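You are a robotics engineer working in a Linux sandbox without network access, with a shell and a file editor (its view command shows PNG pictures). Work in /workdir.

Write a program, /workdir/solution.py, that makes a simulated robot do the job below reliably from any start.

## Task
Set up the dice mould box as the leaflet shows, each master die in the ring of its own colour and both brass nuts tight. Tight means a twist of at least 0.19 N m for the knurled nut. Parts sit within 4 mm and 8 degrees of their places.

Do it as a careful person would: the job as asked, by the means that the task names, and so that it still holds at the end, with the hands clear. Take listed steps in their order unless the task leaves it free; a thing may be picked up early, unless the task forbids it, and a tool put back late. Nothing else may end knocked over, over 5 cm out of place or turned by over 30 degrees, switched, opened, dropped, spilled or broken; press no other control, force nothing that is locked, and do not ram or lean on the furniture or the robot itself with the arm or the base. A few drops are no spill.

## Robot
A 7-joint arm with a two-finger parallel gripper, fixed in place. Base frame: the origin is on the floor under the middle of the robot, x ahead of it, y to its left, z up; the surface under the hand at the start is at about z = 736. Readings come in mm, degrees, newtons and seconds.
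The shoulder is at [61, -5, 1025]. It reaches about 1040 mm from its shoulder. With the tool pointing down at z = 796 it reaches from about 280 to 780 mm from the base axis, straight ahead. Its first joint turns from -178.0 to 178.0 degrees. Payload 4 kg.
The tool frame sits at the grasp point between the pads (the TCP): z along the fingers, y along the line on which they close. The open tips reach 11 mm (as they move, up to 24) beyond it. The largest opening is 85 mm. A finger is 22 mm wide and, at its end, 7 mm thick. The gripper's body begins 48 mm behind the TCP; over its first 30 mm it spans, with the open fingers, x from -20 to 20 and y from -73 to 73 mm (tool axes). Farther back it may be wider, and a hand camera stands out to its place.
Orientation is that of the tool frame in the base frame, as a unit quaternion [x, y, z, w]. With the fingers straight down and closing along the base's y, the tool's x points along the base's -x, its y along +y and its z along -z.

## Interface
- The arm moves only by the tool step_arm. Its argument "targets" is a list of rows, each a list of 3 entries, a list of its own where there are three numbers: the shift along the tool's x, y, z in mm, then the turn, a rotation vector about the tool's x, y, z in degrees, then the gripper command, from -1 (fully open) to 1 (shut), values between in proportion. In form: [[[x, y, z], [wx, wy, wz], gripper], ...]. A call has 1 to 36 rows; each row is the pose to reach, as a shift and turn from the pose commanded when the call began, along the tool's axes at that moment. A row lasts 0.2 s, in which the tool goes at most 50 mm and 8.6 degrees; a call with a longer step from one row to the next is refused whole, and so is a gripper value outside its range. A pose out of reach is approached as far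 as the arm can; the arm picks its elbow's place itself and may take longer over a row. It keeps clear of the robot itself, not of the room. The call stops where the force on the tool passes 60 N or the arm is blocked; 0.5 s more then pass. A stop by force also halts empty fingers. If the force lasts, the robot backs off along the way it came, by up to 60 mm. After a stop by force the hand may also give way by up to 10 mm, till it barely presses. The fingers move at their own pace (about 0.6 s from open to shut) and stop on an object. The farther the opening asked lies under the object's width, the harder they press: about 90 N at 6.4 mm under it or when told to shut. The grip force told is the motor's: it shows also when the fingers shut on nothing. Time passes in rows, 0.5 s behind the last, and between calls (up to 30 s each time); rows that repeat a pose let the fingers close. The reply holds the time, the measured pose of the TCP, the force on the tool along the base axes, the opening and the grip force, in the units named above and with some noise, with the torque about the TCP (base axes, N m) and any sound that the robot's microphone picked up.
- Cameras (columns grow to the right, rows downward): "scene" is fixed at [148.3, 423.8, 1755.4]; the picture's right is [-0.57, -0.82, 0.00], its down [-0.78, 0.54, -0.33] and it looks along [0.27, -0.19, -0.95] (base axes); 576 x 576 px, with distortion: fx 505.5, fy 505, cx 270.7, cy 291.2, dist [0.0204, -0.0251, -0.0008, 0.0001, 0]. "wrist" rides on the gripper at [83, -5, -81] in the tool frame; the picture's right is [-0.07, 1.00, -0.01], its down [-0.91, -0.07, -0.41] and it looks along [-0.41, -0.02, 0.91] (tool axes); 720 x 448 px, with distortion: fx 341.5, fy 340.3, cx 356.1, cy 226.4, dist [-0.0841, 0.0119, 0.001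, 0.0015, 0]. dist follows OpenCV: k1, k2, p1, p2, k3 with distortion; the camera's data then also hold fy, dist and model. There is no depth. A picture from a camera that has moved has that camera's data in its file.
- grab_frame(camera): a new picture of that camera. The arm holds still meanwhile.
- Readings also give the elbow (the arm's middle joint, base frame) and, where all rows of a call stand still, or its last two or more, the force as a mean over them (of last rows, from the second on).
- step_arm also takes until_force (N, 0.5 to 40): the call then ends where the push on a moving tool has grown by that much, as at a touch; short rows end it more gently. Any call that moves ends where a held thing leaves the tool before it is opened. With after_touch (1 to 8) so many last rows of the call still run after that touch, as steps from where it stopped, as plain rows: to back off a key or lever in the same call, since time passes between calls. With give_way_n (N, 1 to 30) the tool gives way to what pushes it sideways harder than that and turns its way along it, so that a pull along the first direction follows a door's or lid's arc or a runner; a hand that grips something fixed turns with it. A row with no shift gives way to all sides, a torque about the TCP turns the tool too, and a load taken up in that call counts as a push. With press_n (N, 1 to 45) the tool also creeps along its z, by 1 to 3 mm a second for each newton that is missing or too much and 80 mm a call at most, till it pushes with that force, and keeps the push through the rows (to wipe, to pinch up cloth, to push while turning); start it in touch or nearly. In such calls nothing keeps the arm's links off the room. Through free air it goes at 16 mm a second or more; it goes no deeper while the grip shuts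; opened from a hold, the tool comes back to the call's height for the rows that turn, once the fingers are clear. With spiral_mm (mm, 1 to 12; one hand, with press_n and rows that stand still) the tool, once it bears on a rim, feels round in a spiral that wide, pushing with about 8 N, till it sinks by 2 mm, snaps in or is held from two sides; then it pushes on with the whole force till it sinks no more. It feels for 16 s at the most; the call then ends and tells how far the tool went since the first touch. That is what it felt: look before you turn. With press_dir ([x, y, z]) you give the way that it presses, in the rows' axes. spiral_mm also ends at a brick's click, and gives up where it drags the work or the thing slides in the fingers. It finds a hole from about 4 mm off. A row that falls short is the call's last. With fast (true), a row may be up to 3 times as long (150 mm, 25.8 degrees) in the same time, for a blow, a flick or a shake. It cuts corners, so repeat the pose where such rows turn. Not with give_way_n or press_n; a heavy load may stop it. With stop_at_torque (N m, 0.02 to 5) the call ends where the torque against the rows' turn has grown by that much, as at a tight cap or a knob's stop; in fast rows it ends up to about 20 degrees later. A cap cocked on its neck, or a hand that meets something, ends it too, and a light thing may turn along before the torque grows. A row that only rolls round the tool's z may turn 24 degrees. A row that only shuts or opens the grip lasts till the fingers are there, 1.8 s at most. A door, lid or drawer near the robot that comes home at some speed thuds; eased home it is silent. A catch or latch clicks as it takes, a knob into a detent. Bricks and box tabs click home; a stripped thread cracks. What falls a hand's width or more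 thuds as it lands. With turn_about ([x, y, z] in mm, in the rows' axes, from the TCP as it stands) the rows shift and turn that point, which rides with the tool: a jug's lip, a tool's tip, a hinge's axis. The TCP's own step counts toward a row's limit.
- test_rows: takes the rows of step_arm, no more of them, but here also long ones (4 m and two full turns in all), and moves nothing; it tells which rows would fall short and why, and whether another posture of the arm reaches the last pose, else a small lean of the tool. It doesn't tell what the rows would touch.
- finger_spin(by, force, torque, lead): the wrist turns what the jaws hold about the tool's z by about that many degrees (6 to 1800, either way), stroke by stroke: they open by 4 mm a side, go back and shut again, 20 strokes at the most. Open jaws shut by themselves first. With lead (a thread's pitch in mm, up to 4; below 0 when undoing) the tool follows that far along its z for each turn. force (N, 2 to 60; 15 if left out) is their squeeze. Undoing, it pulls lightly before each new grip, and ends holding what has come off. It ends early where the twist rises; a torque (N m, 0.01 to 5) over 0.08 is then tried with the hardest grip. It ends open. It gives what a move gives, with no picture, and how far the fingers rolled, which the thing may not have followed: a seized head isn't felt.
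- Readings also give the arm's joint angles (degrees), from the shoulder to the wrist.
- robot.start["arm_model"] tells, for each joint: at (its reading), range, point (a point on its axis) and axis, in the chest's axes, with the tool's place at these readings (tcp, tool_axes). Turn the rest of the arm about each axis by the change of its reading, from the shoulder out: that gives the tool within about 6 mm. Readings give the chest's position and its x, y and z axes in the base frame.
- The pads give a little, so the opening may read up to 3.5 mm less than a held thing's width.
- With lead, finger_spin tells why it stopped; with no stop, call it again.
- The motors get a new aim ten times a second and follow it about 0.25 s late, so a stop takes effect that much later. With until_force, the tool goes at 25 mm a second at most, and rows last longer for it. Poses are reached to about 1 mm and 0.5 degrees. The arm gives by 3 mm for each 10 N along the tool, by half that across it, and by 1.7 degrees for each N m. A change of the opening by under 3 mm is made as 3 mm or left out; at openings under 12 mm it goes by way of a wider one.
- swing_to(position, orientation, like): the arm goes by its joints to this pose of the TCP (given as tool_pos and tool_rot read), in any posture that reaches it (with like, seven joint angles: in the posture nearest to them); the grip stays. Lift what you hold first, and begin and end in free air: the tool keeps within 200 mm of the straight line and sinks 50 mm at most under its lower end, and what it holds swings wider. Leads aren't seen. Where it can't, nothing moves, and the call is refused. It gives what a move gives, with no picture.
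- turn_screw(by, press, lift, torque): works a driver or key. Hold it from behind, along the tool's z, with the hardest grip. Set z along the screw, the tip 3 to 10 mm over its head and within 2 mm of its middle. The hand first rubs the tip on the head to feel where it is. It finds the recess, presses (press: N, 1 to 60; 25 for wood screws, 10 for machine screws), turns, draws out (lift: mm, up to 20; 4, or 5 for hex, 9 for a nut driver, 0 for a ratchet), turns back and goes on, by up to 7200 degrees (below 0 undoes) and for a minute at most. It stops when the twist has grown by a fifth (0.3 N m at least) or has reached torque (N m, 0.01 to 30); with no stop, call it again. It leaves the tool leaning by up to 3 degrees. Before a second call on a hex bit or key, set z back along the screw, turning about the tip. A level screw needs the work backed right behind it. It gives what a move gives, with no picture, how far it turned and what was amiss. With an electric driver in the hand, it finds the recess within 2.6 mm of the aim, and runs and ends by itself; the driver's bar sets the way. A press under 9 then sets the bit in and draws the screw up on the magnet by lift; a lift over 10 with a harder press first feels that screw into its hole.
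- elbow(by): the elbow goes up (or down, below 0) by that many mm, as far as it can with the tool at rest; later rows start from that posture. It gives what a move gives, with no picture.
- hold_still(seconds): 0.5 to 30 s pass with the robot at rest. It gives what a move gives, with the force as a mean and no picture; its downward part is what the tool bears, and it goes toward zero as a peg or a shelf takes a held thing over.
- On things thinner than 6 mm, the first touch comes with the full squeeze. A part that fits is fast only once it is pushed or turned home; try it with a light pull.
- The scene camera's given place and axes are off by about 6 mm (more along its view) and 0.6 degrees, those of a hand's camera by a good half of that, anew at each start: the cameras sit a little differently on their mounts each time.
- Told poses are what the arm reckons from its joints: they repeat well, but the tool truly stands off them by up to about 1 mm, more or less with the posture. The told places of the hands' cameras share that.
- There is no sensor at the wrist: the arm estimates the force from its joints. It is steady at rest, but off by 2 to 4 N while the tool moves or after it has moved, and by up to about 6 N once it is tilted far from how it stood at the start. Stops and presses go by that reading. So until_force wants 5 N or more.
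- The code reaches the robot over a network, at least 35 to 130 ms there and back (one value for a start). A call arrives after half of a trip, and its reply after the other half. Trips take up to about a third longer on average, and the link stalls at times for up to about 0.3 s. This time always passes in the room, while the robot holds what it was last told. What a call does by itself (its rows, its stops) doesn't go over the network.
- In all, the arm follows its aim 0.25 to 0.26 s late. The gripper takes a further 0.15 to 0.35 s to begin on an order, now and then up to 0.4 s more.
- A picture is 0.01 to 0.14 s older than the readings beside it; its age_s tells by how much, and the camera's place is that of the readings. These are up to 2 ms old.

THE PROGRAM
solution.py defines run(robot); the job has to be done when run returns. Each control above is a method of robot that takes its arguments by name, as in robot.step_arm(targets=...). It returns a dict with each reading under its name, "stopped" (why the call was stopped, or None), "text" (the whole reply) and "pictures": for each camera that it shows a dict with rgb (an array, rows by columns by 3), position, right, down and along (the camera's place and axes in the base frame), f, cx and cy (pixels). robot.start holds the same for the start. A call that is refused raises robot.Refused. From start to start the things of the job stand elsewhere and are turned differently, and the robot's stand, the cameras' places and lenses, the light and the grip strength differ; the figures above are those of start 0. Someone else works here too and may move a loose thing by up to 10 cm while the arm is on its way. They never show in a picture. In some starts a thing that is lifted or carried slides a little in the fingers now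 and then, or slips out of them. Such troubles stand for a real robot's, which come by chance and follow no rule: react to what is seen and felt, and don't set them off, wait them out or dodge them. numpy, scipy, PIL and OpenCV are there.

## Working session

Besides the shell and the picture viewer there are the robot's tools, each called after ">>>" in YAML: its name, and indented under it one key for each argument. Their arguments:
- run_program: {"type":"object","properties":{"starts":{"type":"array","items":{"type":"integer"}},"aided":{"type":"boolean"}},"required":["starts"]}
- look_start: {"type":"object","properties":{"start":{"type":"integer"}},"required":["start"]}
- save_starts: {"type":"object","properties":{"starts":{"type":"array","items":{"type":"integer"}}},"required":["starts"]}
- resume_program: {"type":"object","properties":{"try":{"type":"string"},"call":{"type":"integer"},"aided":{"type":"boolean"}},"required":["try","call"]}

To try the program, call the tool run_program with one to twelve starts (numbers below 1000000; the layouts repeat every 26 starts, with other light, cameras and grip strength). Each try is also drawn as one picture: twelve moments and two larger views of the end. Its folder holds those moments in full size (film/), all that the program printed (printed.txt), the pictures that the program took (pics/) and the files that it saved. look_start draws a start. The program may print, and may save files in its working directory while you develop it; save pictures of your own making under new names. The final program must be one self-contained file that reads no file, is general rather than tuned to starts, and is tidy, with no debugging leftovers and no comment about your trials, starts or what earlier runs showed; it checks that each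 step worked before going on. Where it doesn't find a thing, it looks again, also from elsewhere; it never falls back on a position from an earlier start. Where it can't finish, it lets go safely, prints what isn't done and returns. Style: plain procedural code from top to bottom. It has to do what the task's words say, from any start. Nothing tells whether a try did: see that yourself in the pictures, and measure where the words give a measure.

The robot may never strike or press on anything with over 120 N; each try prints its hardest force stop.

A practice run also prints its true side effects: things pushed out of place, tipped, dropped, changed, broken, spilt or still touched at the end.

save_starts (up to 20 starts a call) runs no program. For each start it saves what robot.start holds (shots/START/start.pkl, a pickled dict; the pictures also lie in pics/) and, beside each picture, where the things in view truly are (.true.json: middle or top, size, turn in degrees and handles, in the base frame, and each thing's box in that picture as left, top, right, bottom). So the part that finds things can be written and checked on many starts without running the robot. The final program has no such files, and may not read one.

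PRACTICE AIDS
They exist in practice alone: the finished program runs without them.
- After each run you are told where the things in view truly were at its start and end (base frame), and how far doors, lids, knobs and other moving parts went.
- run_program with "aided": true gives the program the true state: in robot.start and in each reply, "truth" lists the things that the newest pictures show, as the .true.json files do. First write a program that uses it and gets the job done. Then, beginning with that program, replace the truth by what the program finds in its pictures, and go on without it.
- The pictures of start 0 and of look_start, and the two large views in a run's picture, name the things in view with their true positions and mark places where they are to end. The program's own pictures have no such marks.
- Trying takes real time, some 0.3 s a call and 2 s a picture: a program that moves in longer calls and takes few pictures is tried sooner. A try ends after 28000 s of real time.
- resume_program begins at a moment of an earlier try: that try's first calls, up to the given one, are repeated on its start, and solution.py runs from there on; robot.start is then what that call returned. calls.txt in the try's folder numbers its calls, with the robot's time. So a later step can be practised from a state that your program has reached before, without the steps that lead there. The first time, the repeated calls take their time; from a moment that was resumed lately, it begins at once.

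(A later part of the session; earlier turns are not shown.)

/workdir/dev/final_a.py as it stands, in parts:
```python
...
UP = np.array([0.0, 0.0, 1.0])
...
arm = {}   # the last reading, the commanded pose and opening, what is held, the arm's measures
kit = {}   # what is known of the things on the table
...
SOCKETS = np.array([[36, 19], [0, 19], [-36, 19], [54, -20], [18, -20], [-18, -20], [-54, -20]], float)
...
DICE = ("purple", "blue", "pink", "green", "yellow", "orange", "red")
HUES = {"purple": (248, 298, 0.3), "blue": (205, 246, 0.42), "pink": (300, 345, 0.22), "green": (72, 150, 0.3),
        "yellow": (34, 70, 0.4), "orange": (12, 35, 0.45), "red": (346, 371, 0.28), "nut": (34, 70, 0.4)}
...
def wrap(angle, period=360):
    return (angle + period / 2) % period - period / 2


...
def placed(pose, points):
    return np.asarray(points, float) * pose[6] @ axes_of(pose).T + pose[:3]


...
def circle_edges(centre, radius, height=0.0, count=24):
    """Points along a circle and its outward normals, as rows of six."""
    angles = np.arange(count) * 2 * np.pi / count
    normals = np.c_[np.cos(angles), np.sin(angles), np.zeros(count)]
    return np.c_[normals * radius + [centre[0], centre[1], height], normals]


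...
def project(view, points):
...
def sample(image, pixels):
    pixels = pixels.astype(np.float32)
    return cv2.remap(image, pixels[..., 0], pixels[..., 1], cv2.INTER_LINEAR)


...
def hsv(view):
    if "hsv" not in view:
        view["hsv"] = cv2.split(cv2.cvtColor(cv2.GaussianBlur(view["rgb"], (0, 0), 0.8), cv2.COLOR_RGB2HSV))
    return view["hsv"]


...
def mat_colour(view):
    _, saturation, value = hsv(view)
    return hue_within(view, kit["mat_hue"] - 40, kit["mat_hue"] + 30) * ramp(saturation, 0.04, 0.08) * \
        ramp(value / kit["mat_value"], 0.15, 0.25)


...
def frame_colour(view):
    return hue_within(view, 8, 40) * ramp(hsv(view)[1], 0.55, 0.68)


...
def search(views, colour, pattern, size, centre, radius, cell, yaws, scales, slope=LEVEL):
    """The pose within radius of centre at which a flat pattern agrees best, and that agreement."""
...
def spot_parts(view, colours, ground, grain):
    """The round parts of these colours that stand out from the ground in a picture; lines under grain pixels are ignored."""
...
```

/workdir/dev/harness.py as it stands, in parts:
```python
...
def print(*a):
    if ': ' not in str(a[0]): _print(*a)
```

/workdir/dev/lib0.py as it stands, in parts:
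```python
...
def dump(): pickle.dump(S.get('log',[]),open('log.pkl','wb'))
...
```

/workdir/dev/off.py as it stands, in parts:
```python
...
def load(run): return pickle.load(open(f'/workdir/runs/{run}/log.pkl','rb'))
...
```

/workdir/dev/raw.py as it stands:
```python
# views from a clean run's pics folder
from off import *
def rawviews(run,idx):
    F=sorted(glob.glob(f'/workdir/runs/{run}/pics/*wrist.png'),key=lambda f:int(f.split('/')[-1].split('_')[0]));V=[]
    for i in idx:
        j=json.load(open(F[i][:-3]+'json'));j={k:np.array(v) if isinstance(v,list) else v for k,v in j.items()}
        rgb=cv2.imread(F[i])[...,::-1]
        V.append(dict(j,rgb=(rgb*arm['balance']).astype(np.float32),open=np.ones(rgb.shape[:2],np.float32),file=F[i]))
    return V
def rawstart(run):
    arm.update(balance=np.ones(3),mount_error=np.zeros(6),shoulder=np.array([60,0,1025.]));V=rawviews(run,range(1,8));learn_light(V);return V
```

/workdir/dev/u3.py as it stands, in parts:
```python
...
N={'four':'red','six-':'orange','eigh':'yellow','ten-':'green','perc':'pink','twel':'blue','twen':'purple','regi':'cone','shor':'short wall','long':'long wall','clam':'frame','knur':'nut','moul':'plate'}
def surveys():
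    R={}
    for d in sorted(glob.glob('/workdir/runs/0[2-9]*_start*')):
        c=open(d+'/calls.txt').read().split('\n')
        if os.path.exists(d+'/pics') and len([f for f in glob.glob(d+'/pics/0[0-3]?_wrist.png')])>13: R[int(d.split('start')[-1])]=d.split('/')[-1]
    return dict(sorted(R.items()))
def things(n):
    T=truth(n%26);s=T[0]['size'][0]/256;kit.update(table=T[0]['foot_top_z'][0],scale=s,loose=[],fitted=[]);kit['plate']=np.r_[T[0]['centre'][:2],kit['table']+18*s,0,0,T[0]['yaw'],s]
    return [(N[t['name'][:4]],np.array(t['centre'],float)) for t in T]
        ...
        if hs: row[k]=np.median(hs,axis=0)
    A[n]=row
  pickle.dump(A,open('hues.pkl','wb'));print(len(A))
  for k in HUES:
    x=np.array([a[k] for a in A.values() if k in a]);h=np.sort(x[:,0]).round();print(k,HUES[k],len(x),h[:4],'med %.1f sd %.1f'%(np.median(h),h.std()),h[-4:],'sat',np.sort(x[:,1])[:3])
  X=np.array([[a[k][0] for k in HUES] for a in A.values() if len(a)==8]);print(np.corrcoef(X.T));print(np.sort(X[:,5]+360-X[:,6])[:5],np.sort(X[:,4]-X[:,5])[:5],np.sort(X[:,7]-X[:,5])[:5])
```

```bash
cd /workdir; ls runs | tr '\n' ' '; for d in runs/*; do [ -f $d/log.pkl ] && echo -n "L:$(basename $d) "; done; echo; for d in runs/*; do [ -d $d/pics ] && echo -n "$(basename $d):$(ls $d/pics/*wrist.png 2>/dev/null| wc -l) "; done; ls shots | tr '\n' ' '; df -h . | tail -1
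```

```text
003_start3 004_start0 005_start0 006_start0 007_start1 007_start2 008_start0 009_start0 010_start0 011_start0 012_start0 013_start0 014_start0 016_start0 016_start3 016_start6 017_start3 018_start3 019_start3 020_start101 020_start102 020_start103 020_start104 020_start105 020_start106 020_start108 020_start109 022_start101 022_start102 022_start103 022_start104 022_start106 022_start108 022_start109 022_start110 022_start111 022_start112 023_start103 023_start106 023_start108 023_start112 025_start101 025_start103 025_start106 025_start108 025_start109 026_start104 027_start104 028_start200 028_start201 028_start202 028_start203 028_start204 028_start205 028_start206 028_start207 029_start202 032_start204 033_start103 033_start109 033_start201 033_start204 033_start205 034_start109 034_start204 034_start205 035_start104 035_start201 035_start204 036_start201 037_start201 038_start204 039_start204 040_start201 040_start300 040_start301 040_start302 041_start400 041_start401 041_start402 041_start403 041_start404 041_start405 041_start406 041_start407 041_start408 041_start409 041_start410 041_start411 042_start201 043_start401 043_start407 044_start104 045_start104 045_start204 045_start400 045_start404 045_start405 046_start401 047_start401 048_start401 049_start104 049_start400 049_start401 049_start405 049_start406 049_start409 050_start401 051_start104 051_start400 051_start401 051_start402 051_start403 051_start404 051_start405 051_start407 051_start410 051_start411 052_start516 052_start517 052_start518 052_start519 052_start520 052_start521 052_start522 052_start523 052_start524 052_start525 052_start526 052_start527 L:005_start0 L:007_start1 L:007_start2 L:008_start0 L:009_start0 L:010_start0 L:011_start0 L:012_start0 L:013_start0 L:014_start0 L:016_start0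 L:016_start3 L:016_start6 L:017_start3 L:018_start3 L:019_start3 L:020_start101 L:020_start102 L:020_start103 L:020_start104 L:020_start105 L:020_start106 L:020_start108 L:020_start109 L:022_start101 L:022_start102 L:022_start103 L:022_start104 L:022_start106 L:022_start108 L:022_start109 L:022_start110 L:022_start111 L:022_start112 L:023_start103 L:023_start106 L:023_start108 L:023_start112 L:025_start101 L:025_start103 L:025_start106 L:025_start108 L:025_start109 L:026_start104 L:027_start104 L:028_start200 L:028_start201 L:028_start202 L:028_start203 L:028_start204 L:028_start205 L:028_start206 L:028_start207 L:029_start202 L:032_start204 L:033_start103 L:033_start109 L:033_start201 L:033_start204 L:033_start205 L:034_start109 L:034_start204 L:034_start205 L:035_start104 L:035_start201 L:035_start204 L:036_start201 L:037_start201 L:038_start204 L:039_start204 L:040_start201 L:040_start300 L:040_start301 L:040_start302 L:041_start400 L:041_start401 L:041_start402 L:041_start403 L:041_start404 L:041_start405 L:041_start406 L:041_start407 L:041_start408 L:041_start409 L:041_start410 L:041_start411 L:042_start201 L:043_start401 L:043_start407 L:044_start104 L:045_start104 L:045_start204 L:045_start400 L:045_start404 L:045_start405 L:046_start401 L:047_start401 L:048_start401 L:049_start104 L:049_start400 L:049_start401 L:049_start405 L:049_start406 L:049_start409 L:050_start401 L:051_start104 L:051_start400 L:051_start401 L:051_start402 L:051_start403 L:051_start404 L:051_start405 L:051_start407 L:051_start410 L:051_start411 
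003_start3:1 004_start0:19 005_start0:40 006_start0:1 007_start1:13 007_start2:13 008_start0:46 009_start0:47 010_start0:6 011_start0:12 012_start0:2 013_start0:7 014_start0:36 016_start0:10 016_start3:31 016_start6:10 017_start3:107 018_start3:132 019_start3:30 020_start101:85 020_start102:134 020_start103:84 020_start104:135 020_start105:123 020_start106:76 020_start108:76 020_start109:113 022_start101:105 022_start102:114 022_start103:111 022_start104:184 022_start106:188 022_start108:125 022_start109:115 022_start110:128 022_start111:219 022_start112:148 023_start103:52 023_start106:44 023_start108:44 023_start112:36 025_start101:32 025_start103:32 025_start106:32 025_start108:16 025_start109:29 026_start104:62 027_start104:100 028_start200:230 028_start201:255 028_start202:22 028_start203:218 028_start204:241 028_start205:314 028_start206:135 028_start207:233 032_start204:2 033_start103:251 033_start109:133 033_start201:160 033_start204:225 033_start205:114 034_start109:158 034_start204:96 034_start205:122 035_start104:139 035_start201:146 035_start204:113 036_start201:17 037_start201:3 038_start204:330 039_start204:76 040_start201:166 040_start300:199 040_start301:202 040_start302:142 041_start400:175 041_start401:181 041_start402:174 041_start403:162 041_start404:162 041_start405:163 041_start406:168 041_start407:189 041_start408:178 041_start409:204 041_start410:185 041_start411:194 042_start201:221 043_start401:53 043_start407:224 044_start104:12 045_start104:155 045_start204:163 045_start400:125 045_start404:139 045_start405:119 046_start401:7 049_start104:86 049_start400:80 049_start401:80 049_start405:79 049_start406:101 049_start409:86 051_start104:110 051_start400:115 051_start401:126 051_start402:48 051_start403:65 051_start404:108 051_start405:125 051_start407:157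 051_start410:115 051_start411:95 052_start516:170 052_start517:183 052_start518:200 052_start519:213 052_start520:201 052_start521:191 052_start522:185 052_start523:197 052_start524:188 052_start525:227 052_start526:211 052_start527:213 0 1 10 101 102 103 104 105 106 108 109 11 110 111 112 12 13 14 15 16 17 18 19 2 20 200 201 202 203 204 205 206 207 21 22 23 24 25 26 27 28 29 3 30 31 4 5 52 53 54 55 6 7 8 9 /dev/vda        252G   23G   59G  28% /
```

```bash
cd /workdir; ls runs/041_start400/pics | head -40 | tr '\n' ' '; echo; ls runs/052_start525/pics | head -40| tr '\n' ' '; echo; ls runs/022_start101/pics | head -40| tr '\n' ' '; echo;  ls runs/028_start200/pics | head -40| tr '\n' ' '; cat src/z_run.py
```

```text
000_scene.json 000_scene.png 000_wrist.json 000_wrist.png 003_wrist.json 003_wrist.png 005_wrist.json 005_wrist.png 007_wrist.json 007_wrist.png 010_wrist.json 010_wrist.png 012_wrist.json 012_wrist.png 014_wrist.json 014_wrist.png 017_wrist.json 017_wrist.png 019_wrist.json 019_wrist.png 023_wrist.json 023_wrist.png 028_wrist.json 028_wrist.png 033_wrist.json 033_wrist.png 038_wrist.json 038_wrist.png 043_wrist.json 043_wrist.png 047_wrist.json 047_wrist.png 049_wrist.json 049_wrist.png 055_wrist.json 055_wrist.png 074_wrist.json 074_wrist.png 077_wrist.json 077_wrist.png 
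000_scene.json 000_scene.png 000_wrist.json 000_wrist.png 003_wrist.json 003_wrist.png 005_wrist.json 005_wrist.png 008_wrist.json 008_wrist.png 010_wrist.json 010_wrist.png 012_wrist.json 012_wrist.png 015_wrist.json 015_wrist.png 017_wrist.json 017_wrist.png 020_wrist.json 020_wrist.png 024_wrist.json 024_wrist.png 029_wrist.json 029_wrist.png 034_wrist.json 034_wrist.png 039_wrist.json 039_wrist.png 044_wrist.json 044_wrist.png 048_wrist.json 048_wrist.png 050_wrist.json 050_wrist.png 056_wrist.json 056_wrist.png 067_wrist.json 067_wrist.png 080_wrist.json 080_wrist.png 
000_scene.json 000_scene.png 000_wrist.json 000_wrist.png 003_wrist.json 003_wrist.png 005_wrist.json 005_wrist.png 008_wrist.json 008_wrist.png 010_wrist.json 010_wrist.png 012_wrist.json 012_wrist.png 015_wrist.json 015_wrist.png 017_wrist.json 017_wrist.png 020_wrist.json 020_wrist.png 024_wrist.json 024_wrist.png 029_wrist.json 029_wrist.png 033_wrist.json 033_wrist.png 037_wrist.json 037_wrist.png 039_wrist.json 039_wrist.png 042_wrist.json 042_wrist.png 044_wrist.json 044_wrist.png 049_wrist.json 049_wrist.png 060_wrist.json 060_wrist.png 067_wrist.json 067_wrist.png 
000_scene.json 000_scene.png 000_wrist.json 000_wrist.png 003_wrist.json 003_wrist.png 005_wrist.json 005_wrist.png 007_wrist.json 007_wrist.png 010_wrist.json 010_wrist.png 012_wrist.json 012_wrist.png 014_wrist.json 014_wrist.png 017_wrist.json 017_wrist.png 019_wrist.json 019_wrist.png 023_wrist.json 023_wrist.png 028_wrist.json 028_wrist.png 033_wrist.json 033_wrist.png 038_wrist.json 038_wrist.png 043_wrist.json 043_wrist.png 047_wrist.json 047_wrist.png 049_wrist.json 049_wrist.png 054_wrist.json 054_wrist.png 070_wrist.json 070_wrist.png 076_wrist.json 076_wrist.png 

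# ---------------------------------------------------------------- the job

def fitting(places):
    return [(f"fitting the {kind} die" if kind in DICE else f"fitting a {kind}", fit_part, kind, place) for kind, place in places]


def steps():
    """The leaflet's steps in their order, as name, action and arguments.

    The dice and cones are checked, and put right if need be, till the frame covers them. Both nuts are run
    down before either is tightened, and tried again at the end, since each one levers the frame against the other.
    """
    inside = fitting([(colour, [*SOCKETS[kit["rings"].index(colour)], -SEAT_DEPTHS["die"], 0]) for colour in DICE] +
                     [("cone", [*hole, -SEAT_DEPTHS["cone"], 0]) for hole in CONE_HOLES])
    walls = [(kind, [x, y, WALL_HEIGHT / 2 - SEAT_DEPTHS[kind], yaw]) for kind, x, y, yaw in GROOVES]
    to_do = list(inside)
    for item in fitting(walls + [("frame", [0, 0, FRAME_HEIGHT, 0])]):
        to_do += [("checking the dice and cones", review)] + inside + [item]
    to_do += fitting([("nut", [*stud, STUD_HEIGHT - SEAT_DEPTHS["nut"], 0]) for stud in STUDS])
    for name, action in (("running a nut down", run_down), ("tightening a nut", tighten), ("trying a nut again", tighten)):
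        to_do += [(name, action, stud) for stud in STUDS]
    return to_do


def run(robot):
    learn_arm(robot.start)
    scene = robot.start["pictures"]["scene"]
    middle = scene["position"] + np.array(scene["along"]) * (ROUGH_TABLE - scene["position"][2]) / scene["along"][2]
    kit.clear()
    kit.update(table=ROUGH_TABLE, middle=middle, scale=1.0, tallest=0.0, off_mat=np.zeros((0, 3)),
               loose=[], fitted=[], doubtful=[], surveys=0, misses=0, reviewed=False)
    if not persist(robot, "finding the kit", survey):
        print("Nothing is done: the mould plate was not found.")
        return
    say('# kit', kit['plate'], arm['mount_error'], kit['rings'], *['\n#  %s %s %.2f' % (p['kind'], p['pose'][:2], p['fitness']) for p in kit['loose']])
    to_do = steps()
    while to_do and persist(robot, *to_do[0]):
        to_do.pop(0)
    persist(robot, "clearing the hand", look_at, kit["plate"][:3], 330)
    if to_do:
        print("Not done: " + ", ".join(dict.fromkeys(item[0] for item in to_do if not is_fitted(item[-1]))))
    else:
        print("The mould box is set up and both nuts are tight.")
```

```bash
cd /workdir/dev; python3 - <<'E'
s=open('u3.py').read()
a=s.index("def surveys");b=s.index("def things")
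s=s[:a]+'''def surveys():
    R={}
    for p in ('020','022','028','040','041','052','053','054','055'):
      for d in sorted(glob.glob(f'/workdir/runs/{p}_start*')):
        if os.path.exists(d+'/pics/003_wrist.png') or os.path.exists(d+'/pics/002_wrist.png'): R.setdefault(int(d.split('start')[-1]),d.split('/')[-1])
    return dict(sorted(R.items()))
'''+s[b:]
s=s[:s.index("  for k in HUES:\n    x=")]+'''  for n,a in A.items(): print(n,' '.join('%s %3.0f/%.2f'%(k[:2],*a[k]) if k in a else '%s   -/ -  '%k[:2] for k in DICE),a['bal'],a['mat'])
'''
s=s.replace("    A[n]=row\n","    row['bal']=arm['balance'].copy();row['mat']=np.array([kit['mat_hue'],kit['mat_value']]).round();A[n]=row\n")
open('u3.py','w').write(s)
E
python3 u3.py
```

```text
46
101 pu 266/0.49 bl 224/0.64 pi 334/0.34 gr 117/0.44 ye  52/0.77 or  29/0.82 re   -/ -   [1.04 0.95 1.02] [150. 124.]
102 pu 269/0.39 bl 220/0.58 pi 332/0.30 gr 110/0.36 ye  47/0.65 or  27/0.66 re 359/0.61 [1.03 0.94 1.03] [149. 142.]
103 pu 268/0.50 bl 220/0.63 pi 335/0.38 gr   -/ -   ye  49/0.77 or  28/0.72 re 361/0.69 [0.99 0.97 1.05] [149. 123.]
104 pu 269/0.29 bl 224/0.59 pi 334/0.27 gr 118/0.41 ye  53/0.68 or  31/0.74 re 367/0.72 [1.03 0.99 0.98] [173. 107.]
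105 pu 266/0.38 bl 222/0.59 pi 332/0.33 gr 112/0.46 ye  51/0.71 or   -/ -   re 365/0.66 [0.96 1.02 1.03] [152. 114.]
106 pu 271/0.38 bl 219/0.52 pi 331/0.32 gr 107/0.44 ye  49/0.73 or  28/0.73 re 360/0.52 [1.   0.99 1.01] [166. 146.]
108 pu 268/0.47 bl 219/0.67 pi 331/0.36 gr 109/0.46 ye   -/ -   or  25/0.80 re 359/0.72 [0.98 1.01 1.01] [133. 142.]
109 pu 267/0.36 bl 223/0.60 pi 332/0.32 gr 120/0.34 ye  51/0.61 or  28/0.67 re 365/0.56 [1.02 1.02 0.96] [173.  97.]
110 pu 266/0.38 bl 222/0.65 pi 337/0.29 gr 110/0.45 ye  51/0.79 or  28/0.86 re 368/0.76 [0.98 0.98 1.04] [131.  92.]
111 pu 267/0.35 bl 221/0.49 pi 330/0.28 gr 112/0.41 ye  51/0.63 or  29/0.70 re 363/0.54 [0.99 1.   1.01] [146. 112.]
112 pu 269/0.42 bl 225/0.58 pi 334/0.36 gr 119/0.34 ye  50/0.61 or  28/0.74 re 366/0.56 [1.02 0.98 1.  ] [175. 119.]
200 pu 267/0.38 bl 219/0.60 pi 331/0.25 gr 111/0.36 ye  51/0.67 or  29/0.68 re 360/0.64 [1.01 0.99 1.  ] [139. 117.]
201 pu   -/ -   bl 220/0.67 pi 330/0.33 gr 112/0.46 ye  50/0.77 or  28/0.78 re 360/0.67 [0.98 1.01 1.01] [162. 109.]
202 pu 268/0.48 bl 223/0.59 pi 334/0.34 gr 111/0.45 ye  51/0.79 or  28/0.81 re 364/0.76 [0.93 1.02 1.06] [124. 105.]
203 pu 272/0.37 bl 224/0.60 pi 337/0.32 gr 119/0.43 ye  52/0.78 or  32/0.82 re 368/0.72 [1.01 1.   0.99] [159. 100.]
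204 pu 272/0.44 bl 224/0.57 pi 335/0.38 gr 118/0.46 ye  51/0.77 or  30/0.83 re 367/0.75 [1.03 0.97 1.  ] [160.  98.]
205 pu 266/0.36 bl 219/0.58 pi 331/0.30 gr 109/0.39 ye  49/0.63 or  28/0.69 re   -/ -   [1.07 0.98 0.95] [133. 120.]
206 pu 268/0.42 bl 222/0.60 pi 333/0.33 gr 117/0.32 ye  50/0.67 or  27/0.68 re 362/0.64 [1.01 0.99 1.  ] [137. 105.]
207 pu 267/0.42 bl 222/0.64 pi 334/0.35 gr   -/ -   ye  52/0.73 or  29/0.73 re 364/0.67 [1.03 0.97 1.  ] [170. 103.]
300 pu 266/0.41 bl 219/0.64 pi 337/0.33 gr 111/0.45 ye  55/0.72 or  27/0.72 re 366/0.66 [1.01 1.01 0.98] [132. 126.]
301 pu 275/0.36 bl 224/0.55 pi 338/0.31 gr 115/0.34 ye  54/0.68 or  33/0.72 re 371/0.68 [1. 1. 1.] [139. 112.]
302 pu 270/0.37 bl 221/0.50 pi 334/0.27 gr 117/0.36 ye  52/0.65 or  27/0.65 re 364/0.58 [0.94 1.03 1.04] [164. 105.]
400 pu 267/0.44 bl 223/0.57 pi 332/0.21 gr 116/0.40 ye  53/0.63 or  31/0.69 re 366/0.60 [1.   0.97 1.04] [169. 126.]
401 pu 267/0.40 bl 220/0.63 pi 329/0.36 gr 110/0.51 ye  49/0.70 or  29/0.71 re 361/0.66 [0.95 1.03 1.02] [132. 113.]
402 pu 267/0.47 bl 218/0.67 pi 330/0.33 gr 110/0.49 ye  49/0.71 or  26/0.78 re 359/0.67 [0.99 1.02 1.  ] [134. 155.]
403 pu 267/0.41 bl 221/0.64 pi 334/0.35 gr 110/0.45 ye  50/0.76 or  27/0.79 re 360/0.22 [0.95 0.98 1.08] [150.  96.]
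404 pu 269/0.45 bl 224/0.48 pi 334/0.41 gr 109/0.45 ye  48/0.71 or  27/0.72 re 365/0.73 [0.94 0.98 1.09] [153. 117.]
405 pu 269/0.38 bl 223/0.59 pi 333/0.32 gr 117/0.38 ye  53/0.75 or  31/0.77 re 366/0.61 [1.01 0.99 1.  ] [155. 107.]
406 pu 265/0.43 bl 221/0.60 pi 330/0.33 gr 115/0.41 ye  49/0.62 or  23/0.70 re 360/0.54 [1. 1. 1.] [155. 100.]
407 pu 269/0.35 bl 219/0.52 pi 339/0.27 gr 110/0.40 ye  53/0.72 or  31/0.68 re 364/0.60 [1.   0.99 1.01] [144. 144.]
408 pu 268/0.47 bl 223/0.69 pi 341/0.37 gr 115/0.47 ye  51/0.78 or  28/0.68 re 366/0.75 [0.96 0.97 1.07] [160. 103.]
409 pu   -/ -   bl 217/0.49 pi 331/0.31 gr 119/0.36 ye  53/0.64 or  28/0.64 re 362/0.58 [0.94 1.   1.06] [136. 103.]
410 pu 253/0.34 bl 221/0.49 pi 331/0.30 gr 115/0.35 ye  52/0.66 or  27/0.65 re 369/0.43 [0.94 1.   1.08] [165. 131.]
411 pu 270/0.35 bl 223/0.46 pi 334/0.31 gr 115/0.37 ye  50/0.65 or  31/0.72 re 366/0.58 [0.95 1.   1.06] [145. 136.]
516 pu 267/0.41 bl 220/0.57 pi 327/0.28 gr 111/0.37 ye  50/0.69 or  28/0.70 re 362/0.64 [1.04 0.97 0.99] [144. 126.]
517 pu 266/0.45 bl 221/0.58 pi 327/0.30 gr 111/0.44 ye  48/0.70 or  25/0.63 re   -/ -   [1.   1.   0.99] [162. 105.]
518 pu 273/0.45 bl 225/0.63 pi 339/0.35 gr 118/0.39 ye  53/0.81 or  32/0.84 re 368/0.77 [0.97 1.   1.04] [147. 112.]
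519 pu 271/0.41 bl 222/0.62 pi 338/0.36 gr   -/ -   ye  51/0.79 or  28/0.75 re 365/0.73 [0.96 1.01 1.03] [129. 134.]
520 pu 265/0.40 bl 218/0.61 pi 326/0.29 gr 107/0.48 ye  46/0.67 or  24/0.71 re 354/0.71 [0.97 1.01 1.01] [161.  97.]
521 pu 263/0.42 bl 218/0.59 pi 326/0.33 gr 110/0.41 ye  47/0.66 or   -/ -   re 356/0.59 [0.99 0.96 1.05] [138. 116.]
522 pu 269/0.41 bl 221/0.53 pi 335/0.32 gr 113/0.44 ye  53/0.70 or  32/0.76 re 364/0.58 [1.01 1.   0.99] [157. 116.]
523 pu   -/ -   bl 221/0.65 pi 330/0.35 gr 117/0.46 ye  50/0.81 or  29/0.82 re 362/0.63 [0.99 0.95 1.06] [169. 107.]
524 pu 265/0.44 bl 222/0.34 pi 328/0.32 gr 109/0.44 ye   -/ -   or  27/0.76 re 358/0.68 [1.02 0.98 1.  ] [143.  96.]
525 pu 275/0.40 bl 225/0.66 pi 339/0.32 gr 115/0.39 ye  55/0.75 or  35/0.85 re 371/0.73 [0.97 0.99 1.05] [139. 114.]
526 pu 262/0.36 bl 222/0.59 pi 338/0.26 gr 111/0.38 ye  52/0.64 or  31/0.71 re 368/0.58 [0.93 0.99 1.09] [156.  93.]
527 pu 268/0.44 bl 225/0.61 pi 336/0.34 gr 118/0.43 ye  53/0.63 or  32/0.82 re 370/0.71 [1.   0.98 1.03] [152. 115.]
```

```bash
cd /workdir/dev; cat > u4.py <<'E'
# ring hues per start
from u3 import *
A=pickle.load(open('hues.pkl','rb'));B={}
for n,r in surveys().items():
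    V=rawstart(r);things(n);C=rawviews(r,range(8,12));rough=kit['plate']
    scales=np.arange(0.85,1.12,0.025)
    rough,_=search(C[:1],plate_colour,plate_pattern,170,rough[:3],120,2.5,rough[5]+np.arange(-30,31,2),[rough[6]])
    rough,_=search(C[:1],ring_colour,ring_pattern,85,rough[:3],7,1,rough[5]+np.r_[-3:4,177:184],scales)
    cols=[]
    for v in C:
        p,s=search([v],ring_colour,ring_pattern,85,rough[:3],20,1,rough[5]+np.arange(-2,3),rough[6]+np.arange(-.06,.07,.015))
        rings=np.array([placed(p,circle_edges(k,13.4)[:,:3]) for k in SOCKETS]);cols.append(sample(v['rgb'],project(v,rings)))
    c=np.median(np.hstack(cols),axis=1);h=cv2.cvtColor(c[None],cv2.COLOR_RGB2HSV)[0]
    mid=np.array([np.mean(HUES[k][:2]) for k in DICE]);_,o=linear_sum_assignment(wrap(h[:,:1]-mid)**2)
    B[n]={DICE[j]:(wrap(h[i,0]-mid[j])+mid[j],h[i,1]) for i,j in enumerate(o)}
    print(n,' '.join('%s %3.0f/%.2f %3s'%(k[:2],*B[n][k],'%+.0f'%(A[n][k][0]-B[n][k][0]) if k in A[n] else '') for k in DICE),flush=True)
pickle.dump(B,open('ringhues.pkl','wb'))
E
time python3 u4.py
```

```text
101 pu 262/0.45  +4 bl 224/0.55  +1 pi 327/0.33  +7 gr 120/0.41  -3 ye  49/0.65  +4 or  21/0.62  +8 re 359/0.55    
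102 pu 265/0.33  +4 bl 221/0.45  -1 pi 332/0.31  -0 gr 116/0.25  -6 ye  46/0.44  +1 or  22/0.50  +5 re 362/0.47  -3
103 pu 267/0.46  +1 bl 224/0.56  -4 pi 335/0.35  +0 gr 119/0.36     ye  50/0.57  -1 or  26/0.62  +2 re 365/0.60  -4
104 pu 264/0.42  +5 bl 227/0.51  -3 pi 333/0.29  +1 gr 128/0.37 -10 ye  51/0.51  +1 or  25/0.51  +6 re 364/0.40  +3
105 pu 269/0.34  -3 bl 222/0.45  -0 pi 331/0.32  +1 gr 117/0.27  -5 ye  47/0.50  +4 or  23/0.55     re 361/0.52  +4
106 pu 264/0.30  +7 bl 222/0.40  -3 pi 326/0.24  +5 gr 119/0.20 -12 ye  48/0.37  +1 or  21/0.39  +7 re 356/0.38  +3
108 pu 268/0.41  -0 bl 224/0.52  -4 pi 332/0.35  -1 gr 115/0.30  -6 ye  49/0.53     or  23/0.59  +2 re 360/0.57  -1
109 pu 265/0.41  +3 bl 227/0.51  -4 pi 332/0.30  -0 gr 129/0.29  -8 ye  51/0.48  +1 or  25/0.53  +3 re 363/0.49  +2
110 pu 264/0.46  +2 bl 222/0.56  -0 pi 326/0.32 +11 gr 116/0.33  -6 ye  47/0.53  +4 or  23/0.59  +5 re 359/0.53  +9
111 pu 263/0.34  +4 bl 222/0.47  -2 pi 329/0.30  +1 gr 117/0.25  -5 ye  46/0.46  +5 or  21/0.54  +8 re 358/0.51  +4
112 pu 267/0.36  +2 bl 226/0.42  -1 pi 333/0.22  +2 gr 128/0.31  -9 ye  52/0.48  -2 or  28/0.51  -1 re 368/0.45  -2
200 pu 261/0.30  +7 bl 223/0.42  -4 pi 330/0.25  +1 gr 125/0.23 -13 ye  49/0.43  +2 or  24/0.51  +5 re 361/0.49  -1
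201 pu 259/0.35     bl 222/0.47  -2 pi 321/0.30  +8 gr 119/0.25  -7 ye  46/0.48  +4 or  19/0.51 +10 re 354/0.51  +6
202 pu 267/0.44  +1 bl 225/0.56  -2 pi 334/0.36  +0 gr 114/0.30  -4 ye  47/0.55  +4 or  23/0.60  +6 re 360/0.57  +4
203 pu 264/0.36  +8 bl 226/0.50  -2 pi 330/0.35  +7 gr 122/0.27  -3 ye  48/0.56  +5 or  22/0.63 +10 re 362/0.61  +6
204 pu 262/0.31 +10 bl 225/0.44  -1 pi 329/0.28  +6 gr 128/0.26 -11 ye  50/0.49  +2 or  25/0.56  +6 re 362/0.52  +5
205 pu 266/0.30  +1 bl 224/0.38  -5 pi 335/0.24  -4 gr 121/0.27 -12 ye  49/0.47  -0 or  24/0.49  +4 re 362/0.41    
206 pu 260/0.41  +8 bl 222/0.52  -0 pi 325/0.34  +8 gr 116/0.30  +1 ye  45/0.51  +5 or  18/0.54  +9 re 355/0.55  +7
207 pu 263/0.42  +3 bl 223/0.54  -1 pi 327/0.32  +7 gr 124/0.30     ye  49/0.51  +3 or  23/0.55  +6 re 361/0.50  +3
300 pu 265/0.40  +1 bl 225/0.54  -6 pi 332/0.34  +5 gr 125/0.27 -14 ye  50/0.52  +4 or  25/0.59  +3 re 364/0.57  +2
301 pu 265/0.32 +10 bl 223/0.46  +1 pi 331/0.29  +7 gr 119/0.23  -4 ye  50/0.45  +4 or  24/0.52  +8 re 362/0.51  +9
302 pu 268/0.39  +2 bl 223/0.44  -2 pi 331/0.27  +3 gr 115/0.33  +3 ye  48/0.55  +4 or  22/0.54  +5 re 360/0.49  +4
400 pu 265/0.35  +2 bl 222/0.39  +1 pi 331/0.23  +1 gr 118/0.31  -3 ye  49/0.45  +5 or  22/0.41  +9 re 361/0.28  +6
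401 pu 264/0.41  +3 bl 223/0.52  -3 pi 325/0.34  +3 gr 116/0.27  -5 ye  47/0.50  +2 or  19/0.54  +9 re 357/0.51  +4
402 pu 265/0.34  +2 bl 225/0.46  -7 pi 332/0.31  -2 gr 127/0.22 -16 ye  50/0.45  -1 or  25/0.54  +1 re 363/0.54  -4
403 pu 266/0.43  +1 bl 223/0.54  -3 pi 332/0.35  +2 gr 115/0.35  -4 ye  49/0.57  +2 or  25/0.62  +2 re 363/0.59  -3
404 pu 272/0.42  -3 bl 227/0.53  -3 pi 339/0.34  -6 gr 118/0.28  -9 ye  51/0.52  -3 or  27/0.61  -0 re 368/0.59  -3
405 pu 262/0.41  +6 bl 221/0.52  +2 pi 323/0.32 +10 gr 119/0.26  -2 ye  46/0.48  +7 or  20/0.53 +10 re 355/0.54 +10
406 pu 270/0.43  -5 bl 227/0.49  -5 pi 338/0.30  -8 gr 124/0.38  -9 ye  52/0.63  -3 or  28/0.65  -6 re 368/0.61  -8
407 pu 263/0.25  +7 bl 219/0.39  +0 pi 335/0.24  +3 gr 119/0.21  -9 ye  53/0.41  +0 or  25/0.47  +6 re 364/0.41  +1
408 pu 266/0.30  +2 bl 222/0.43  +1 pi 329/0.34 +13 gr 115/0.29  +0 ye  44/0.52  +7 or  20/0.58  +8 re 359/0.55  +6
409 pu 264/0.40     bl 222/0.51  -6 pi 326/0.28  +5 gr 119/0.28  -0 ye  50/0.48  +3 or  25/0.54  +3 re 360/0.49  +2
410 pu 266/0.37 -13 bl 225/0.50  -4 pi 331/0.33  +0 gr 118/0.24  -4 ye  48/0.47  +4 or  23/0.53  +4 re 362/0.50  +7
411 pu 271/0.29  -1 bl 229/0.41  -6 pi 338/0.30  -4 gr 124/0.23 -10 ye  52/0.48  -2 or  28/0.59  +3 re 368/0.60  -2
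516 pu 261/0.32  +6 bl 223/0.43  -3 pi 324/0.25  +3 gr 125/0.26 -13 ye  50/0.47  -0 or  25/0.52  +3 re 359/0.49  +2
517 pu 265/0.45  +1 bl 220/0.53  +1 pi 323/0.30  +3 gr 115/0.41  -3 ye  47/0.58  +1 or  22/0.58  +3 re 355/0.54    
518 pu 265/0.35  +7 bl 226/0.46  -1 pi 331/0.34  +7 gr 123/0.23  -5 ye  48/0.47  +6 or  21/0.52 +11 re 362/0.49  +5
519 pu 268/0.38  +2 bl 225/0.46  -3 pi 332/0.30  +6 gr 118/0.26     ye  48/0.46  +4 or  23/0.51  +5 re 360/0.45  +4
520 pu 262/0.44  +3 bl 221/0.51  -3 pi 322/0.27  +4 gr 113/0.38  -6 ye  45/0.51  +1 or  18/0.48  +6 re 353/0.43  +1
521 pu 261/0.34  +3 bl 221/0.48  -3 pi 324/0.31  +2 gr 114/0.27  -4 ye  45/0.47  +2 or  19/0.52     re 355/0.56  +1
522 pu 261/0.32  +8 bl 223/0.43  -2 pi 324/0.25 +11 gr 127/0.22 -14 ye  49/0.38  +4 or  23/0.43  +9 re 357/0.41  +8
523 pu 265/0.46     bl 223/0.61  -2 pi 331/0.39  -0 gr 119/0.32  -2 ye  48/0.61  +2 or  23/0.67  +6 re 362/0.66  -0
524 pu 259/0.36  +7 bl 222/0.53  +0 pi 325/0.32  +3 gr 121/0.24 -12 ye  46/0.47     or  19/0.54  +7 re 356/0.51  +2
525 pu 267/0.36  +9 bl 225/0.49  +0 pi 330/0.32  +9 gr 120/0.24  -4 ye  49/0.46  +6 or  23/0.50 +12 re 361/0.46 +10
526 pu 268/0.34  -6 bl 227/0.45  -5 pi 333/0.30  +5 gr 116/0.26  -5 ye  48/0.47  +4 or  24/0.54  +7 re 364/0.53  +4
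527 pu 263/0.39  +5 bl 226/0.54  -1 pi 332/0.37  +4 gr 124/0.31  -6 ye  49/0.56  +4 or  24/0.67  +8 re 363/0.66  +7
real	0m59.470s
user	0m58.840s
sys	0m0.382s
```

```bash
cd /workdir/dev; cat > u5.py <<'E'
# nut and frame hues per start
from u3 import *
A=pickle.load(open('hues.pkl','rb'))
for n,r in surveys().items():
    V=rawstart(r);T=things(n);out=[]
    for v in V:
        for p in spot_parts(v,['nut'],mat_colour(v),3):
            if min(np.linalg.norm((c-p['pose'][:3])[:2]) for k,c in T if k in DICE)<25: continue
            u=project(v,p['pose'][:3]+UP*12).round().astype(int)
            H,S,W=[a[u[1]-7:u[1]+8,u[0]-7:u[0]+8].ravel() for a in hsv(v)];m=(S>.35)&(H<80)
            if m.sum()>20: out.append(np.r_[np.quantile(H[m],[.1,.5,.9]),np.median(S[m])*100])
    fr=np.concatenate([hsv(v)[0][cv2.erode((frame_colour(v)>.5).astype(np.uint8),np.ones((9,9),np.uint8))>0] for v in V])
    print(n,'nut',np.median(out,axis=0).round() if out else None,len(out),'min',np.min(out,axis=0)[1].round() if out else None,'frame',np.quantile(fr,[.1,.5,.9]).round(),'or',*[A[n][k][0].round() if k in A[n] else '-' for k in('orange','yellow')])
E
time python3 u5.py
```

```text
101 nut [45. 46. 47. 72.] 7 min 38.0 frame [29. 30. 31.] or 29.0 52.0
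102 nut [45. 46. 46. 58.] 7 min 45.0 frame [25. 25. 26.] or 27.0 47.0
103 nut [45. 46. 47. 73.] 9 min 45.0 frame [24. 25. 26.] or 28.0 49.0
104 nut [46. 47. 48. 62.] 9 min 46.0 frame [28. 30. 30.] or 31.0 53.0
105 nut [43. 45. 45. 60.] 8 min 35.0 frame [26. 27. 28.] or - 51.0
106 nut [46. 47. 47. 52.] 7 min 45.0 frame [26. 28. 29.] or 28.0 49.0
108 nut [46. 47. 48. 76.] 4 min 47.0 frame [25. 26. 28.] or 25.0 -
109 nut [48. 49. 50. 60.] 7 min 49.0 frame [25. 26. 27.] or 28.0 51.0
110 nut [47. 47. 48. 66.] 8 min 46.0 frame [26. 29. 30.] or 28.0 51.0
111 nut [47. 48. 49. 53.] 8 min 47.0 frame [26. 27. 28.] or 29.0 51.0
112 nut [48. 49. 49. 62.] 7 min 48.0 frame [25. 26. 27.] or 28.0 50.0
200 nut [51. 51. 52. 60.] 7 min 50.0 frame [25. 26. 28.] or 29.0 51.0
201 nut [46. 46. 47. 64.] 8 min 46.0 frame [27. 28. 29.] or 28.0 50.0
202 nut [47. 49. 50. 70.] 6 min 48.0 frame [23. 24. 25.] or 28.0 51.0
203 nut [48. 49. 49. 69.] 7 min 49.0 frame [25. 26. 27.] or 32.0 52.0
204 nut [49. 50. 50. 55.] 4 min 49.0 frame [26. 27. 28.] or 30.0 51.0
205 nut [50. 50. 52. 62.] 6 min 50.0 frame [29. 31. 32.] or 28.0 49.0
206 nut [46. 46. 47. 58.] 8 min 45.0 frame [23. 24. 31.] or 27.0 50.0
207 nut [49. 50. 50. 66.] 11 min 36.0 frame [30. 31. 32.] or 29.0 52.0
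300 nut [46. 47. 48. 65.] 9 min 46.0 frame [24. 25. 26.] or 27.0 55.0
301 nut [46. 47. 48. 58.] 10 min 45.0 frame [27. 28. 29.] or 33.0 54.0
302 nut [47. 48. 49. 58.] 8 min 47.0 frame [28. 28. 30.] or 27.0 52.0
400 nut [50. 51. 52. 61.] 6 min 49.0 frame [27. 28. 33.] or 31.0 53.0
401 nut [50. 51. 52. 62.] 5 min 50.0 frame [29. 31. 32.] or 29.0 49.0
402 nut [46. 47. 48. 59.] 9 min 47.0 frame [25. 26. 27.] or 26.0 49.0
403 nut [50. 51. 52. 66.] 6 min 51.0 frame [31. 33. 34.] or 27.0 50.0
404 nut [47. 48. 49. 66.] 8 min 48.0 frame [28. 29. 30.] or 27.0 48.0
405 nut [48. 48. 49. 70.] 8 min 48.0 frame [26. 27. 28.] or 31.0 53.0
406 nut [45. 46. 46. 69.] 8 min 45.0 frame [30. 32. 32.] or 23.0 49.0
407 nut [51. 51. 54. 59.] 3 min 51.0 frame [29. 30. 31.] or 31.0 53.0
408 nut [49. 49. 50. 72.] 6 min 48.0 frame [26. 28. 28.] or 28.0 51.0
409 nut [47. 48. 49. 66.] 8 min 47.0 frame [29. 30. 31.] or 28.0 53.0
410 nut [49. 49. 51. 63.] 7 min 49.0 frame [25. 26. 34.] or 27.0 52.0
411 nut [47. 48. 49. 64.] 7 min 47.0 frame [27. 28. 29.] or 31.0 50.0
516 nut [48. 49. 49. 50.] 3 min 49.0 frame [27. 29. 31.] or 28.0 50.0
517 nut [44. 45. 46. 65.] 6 min 44.0 frame [21. 22. 23.] or 25.0 48.0
518 nut [48. 48. 49. 67.] 8 min 47.0 frame [28. 29. 30.] or 32.0 53.0
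519 nut [49. 50. 50. 67.] 9 min 49.0 frame [26. 27. 28.] or 28.0 51.0
520 nut [46. 46. 47. 63.] 8 min 46.0 frame [27. 28. 29.] or 24.0 46.0
521 nut [44. 45. 46. 53.] 7 min 44.0 frame [24. 25. 26.] or - 47.0
522 nut [46. 46. 48. 56.] 10 min 46.0 frame [27. 29. 30.] or 32.0 53.0
523 nut [48. 49. 50. 71.] 6 min 44.0 frame [28. 29. 30.] or 29.0 50.0
524 nut [44. 44. 44. 66.] 5 min 44.0 frame [24. 25. 26.] or 27.0 -
525 nut [51. 52. 54. 71.] 7 min 51.0 frame [29. 32. 33.] or 35.0 55.0
526 nut [46. 47. 48. 61.] 7 min 47.0 frame [22. 23. 24.] or 31.0 52.0
527 nut [49. 50. 51. 62.] 9 min 49.0 frame [26. 27. 28.] or 32.0 53.0
real	0m15.087s
user	0m15.097s
sys	0m0.354s
```

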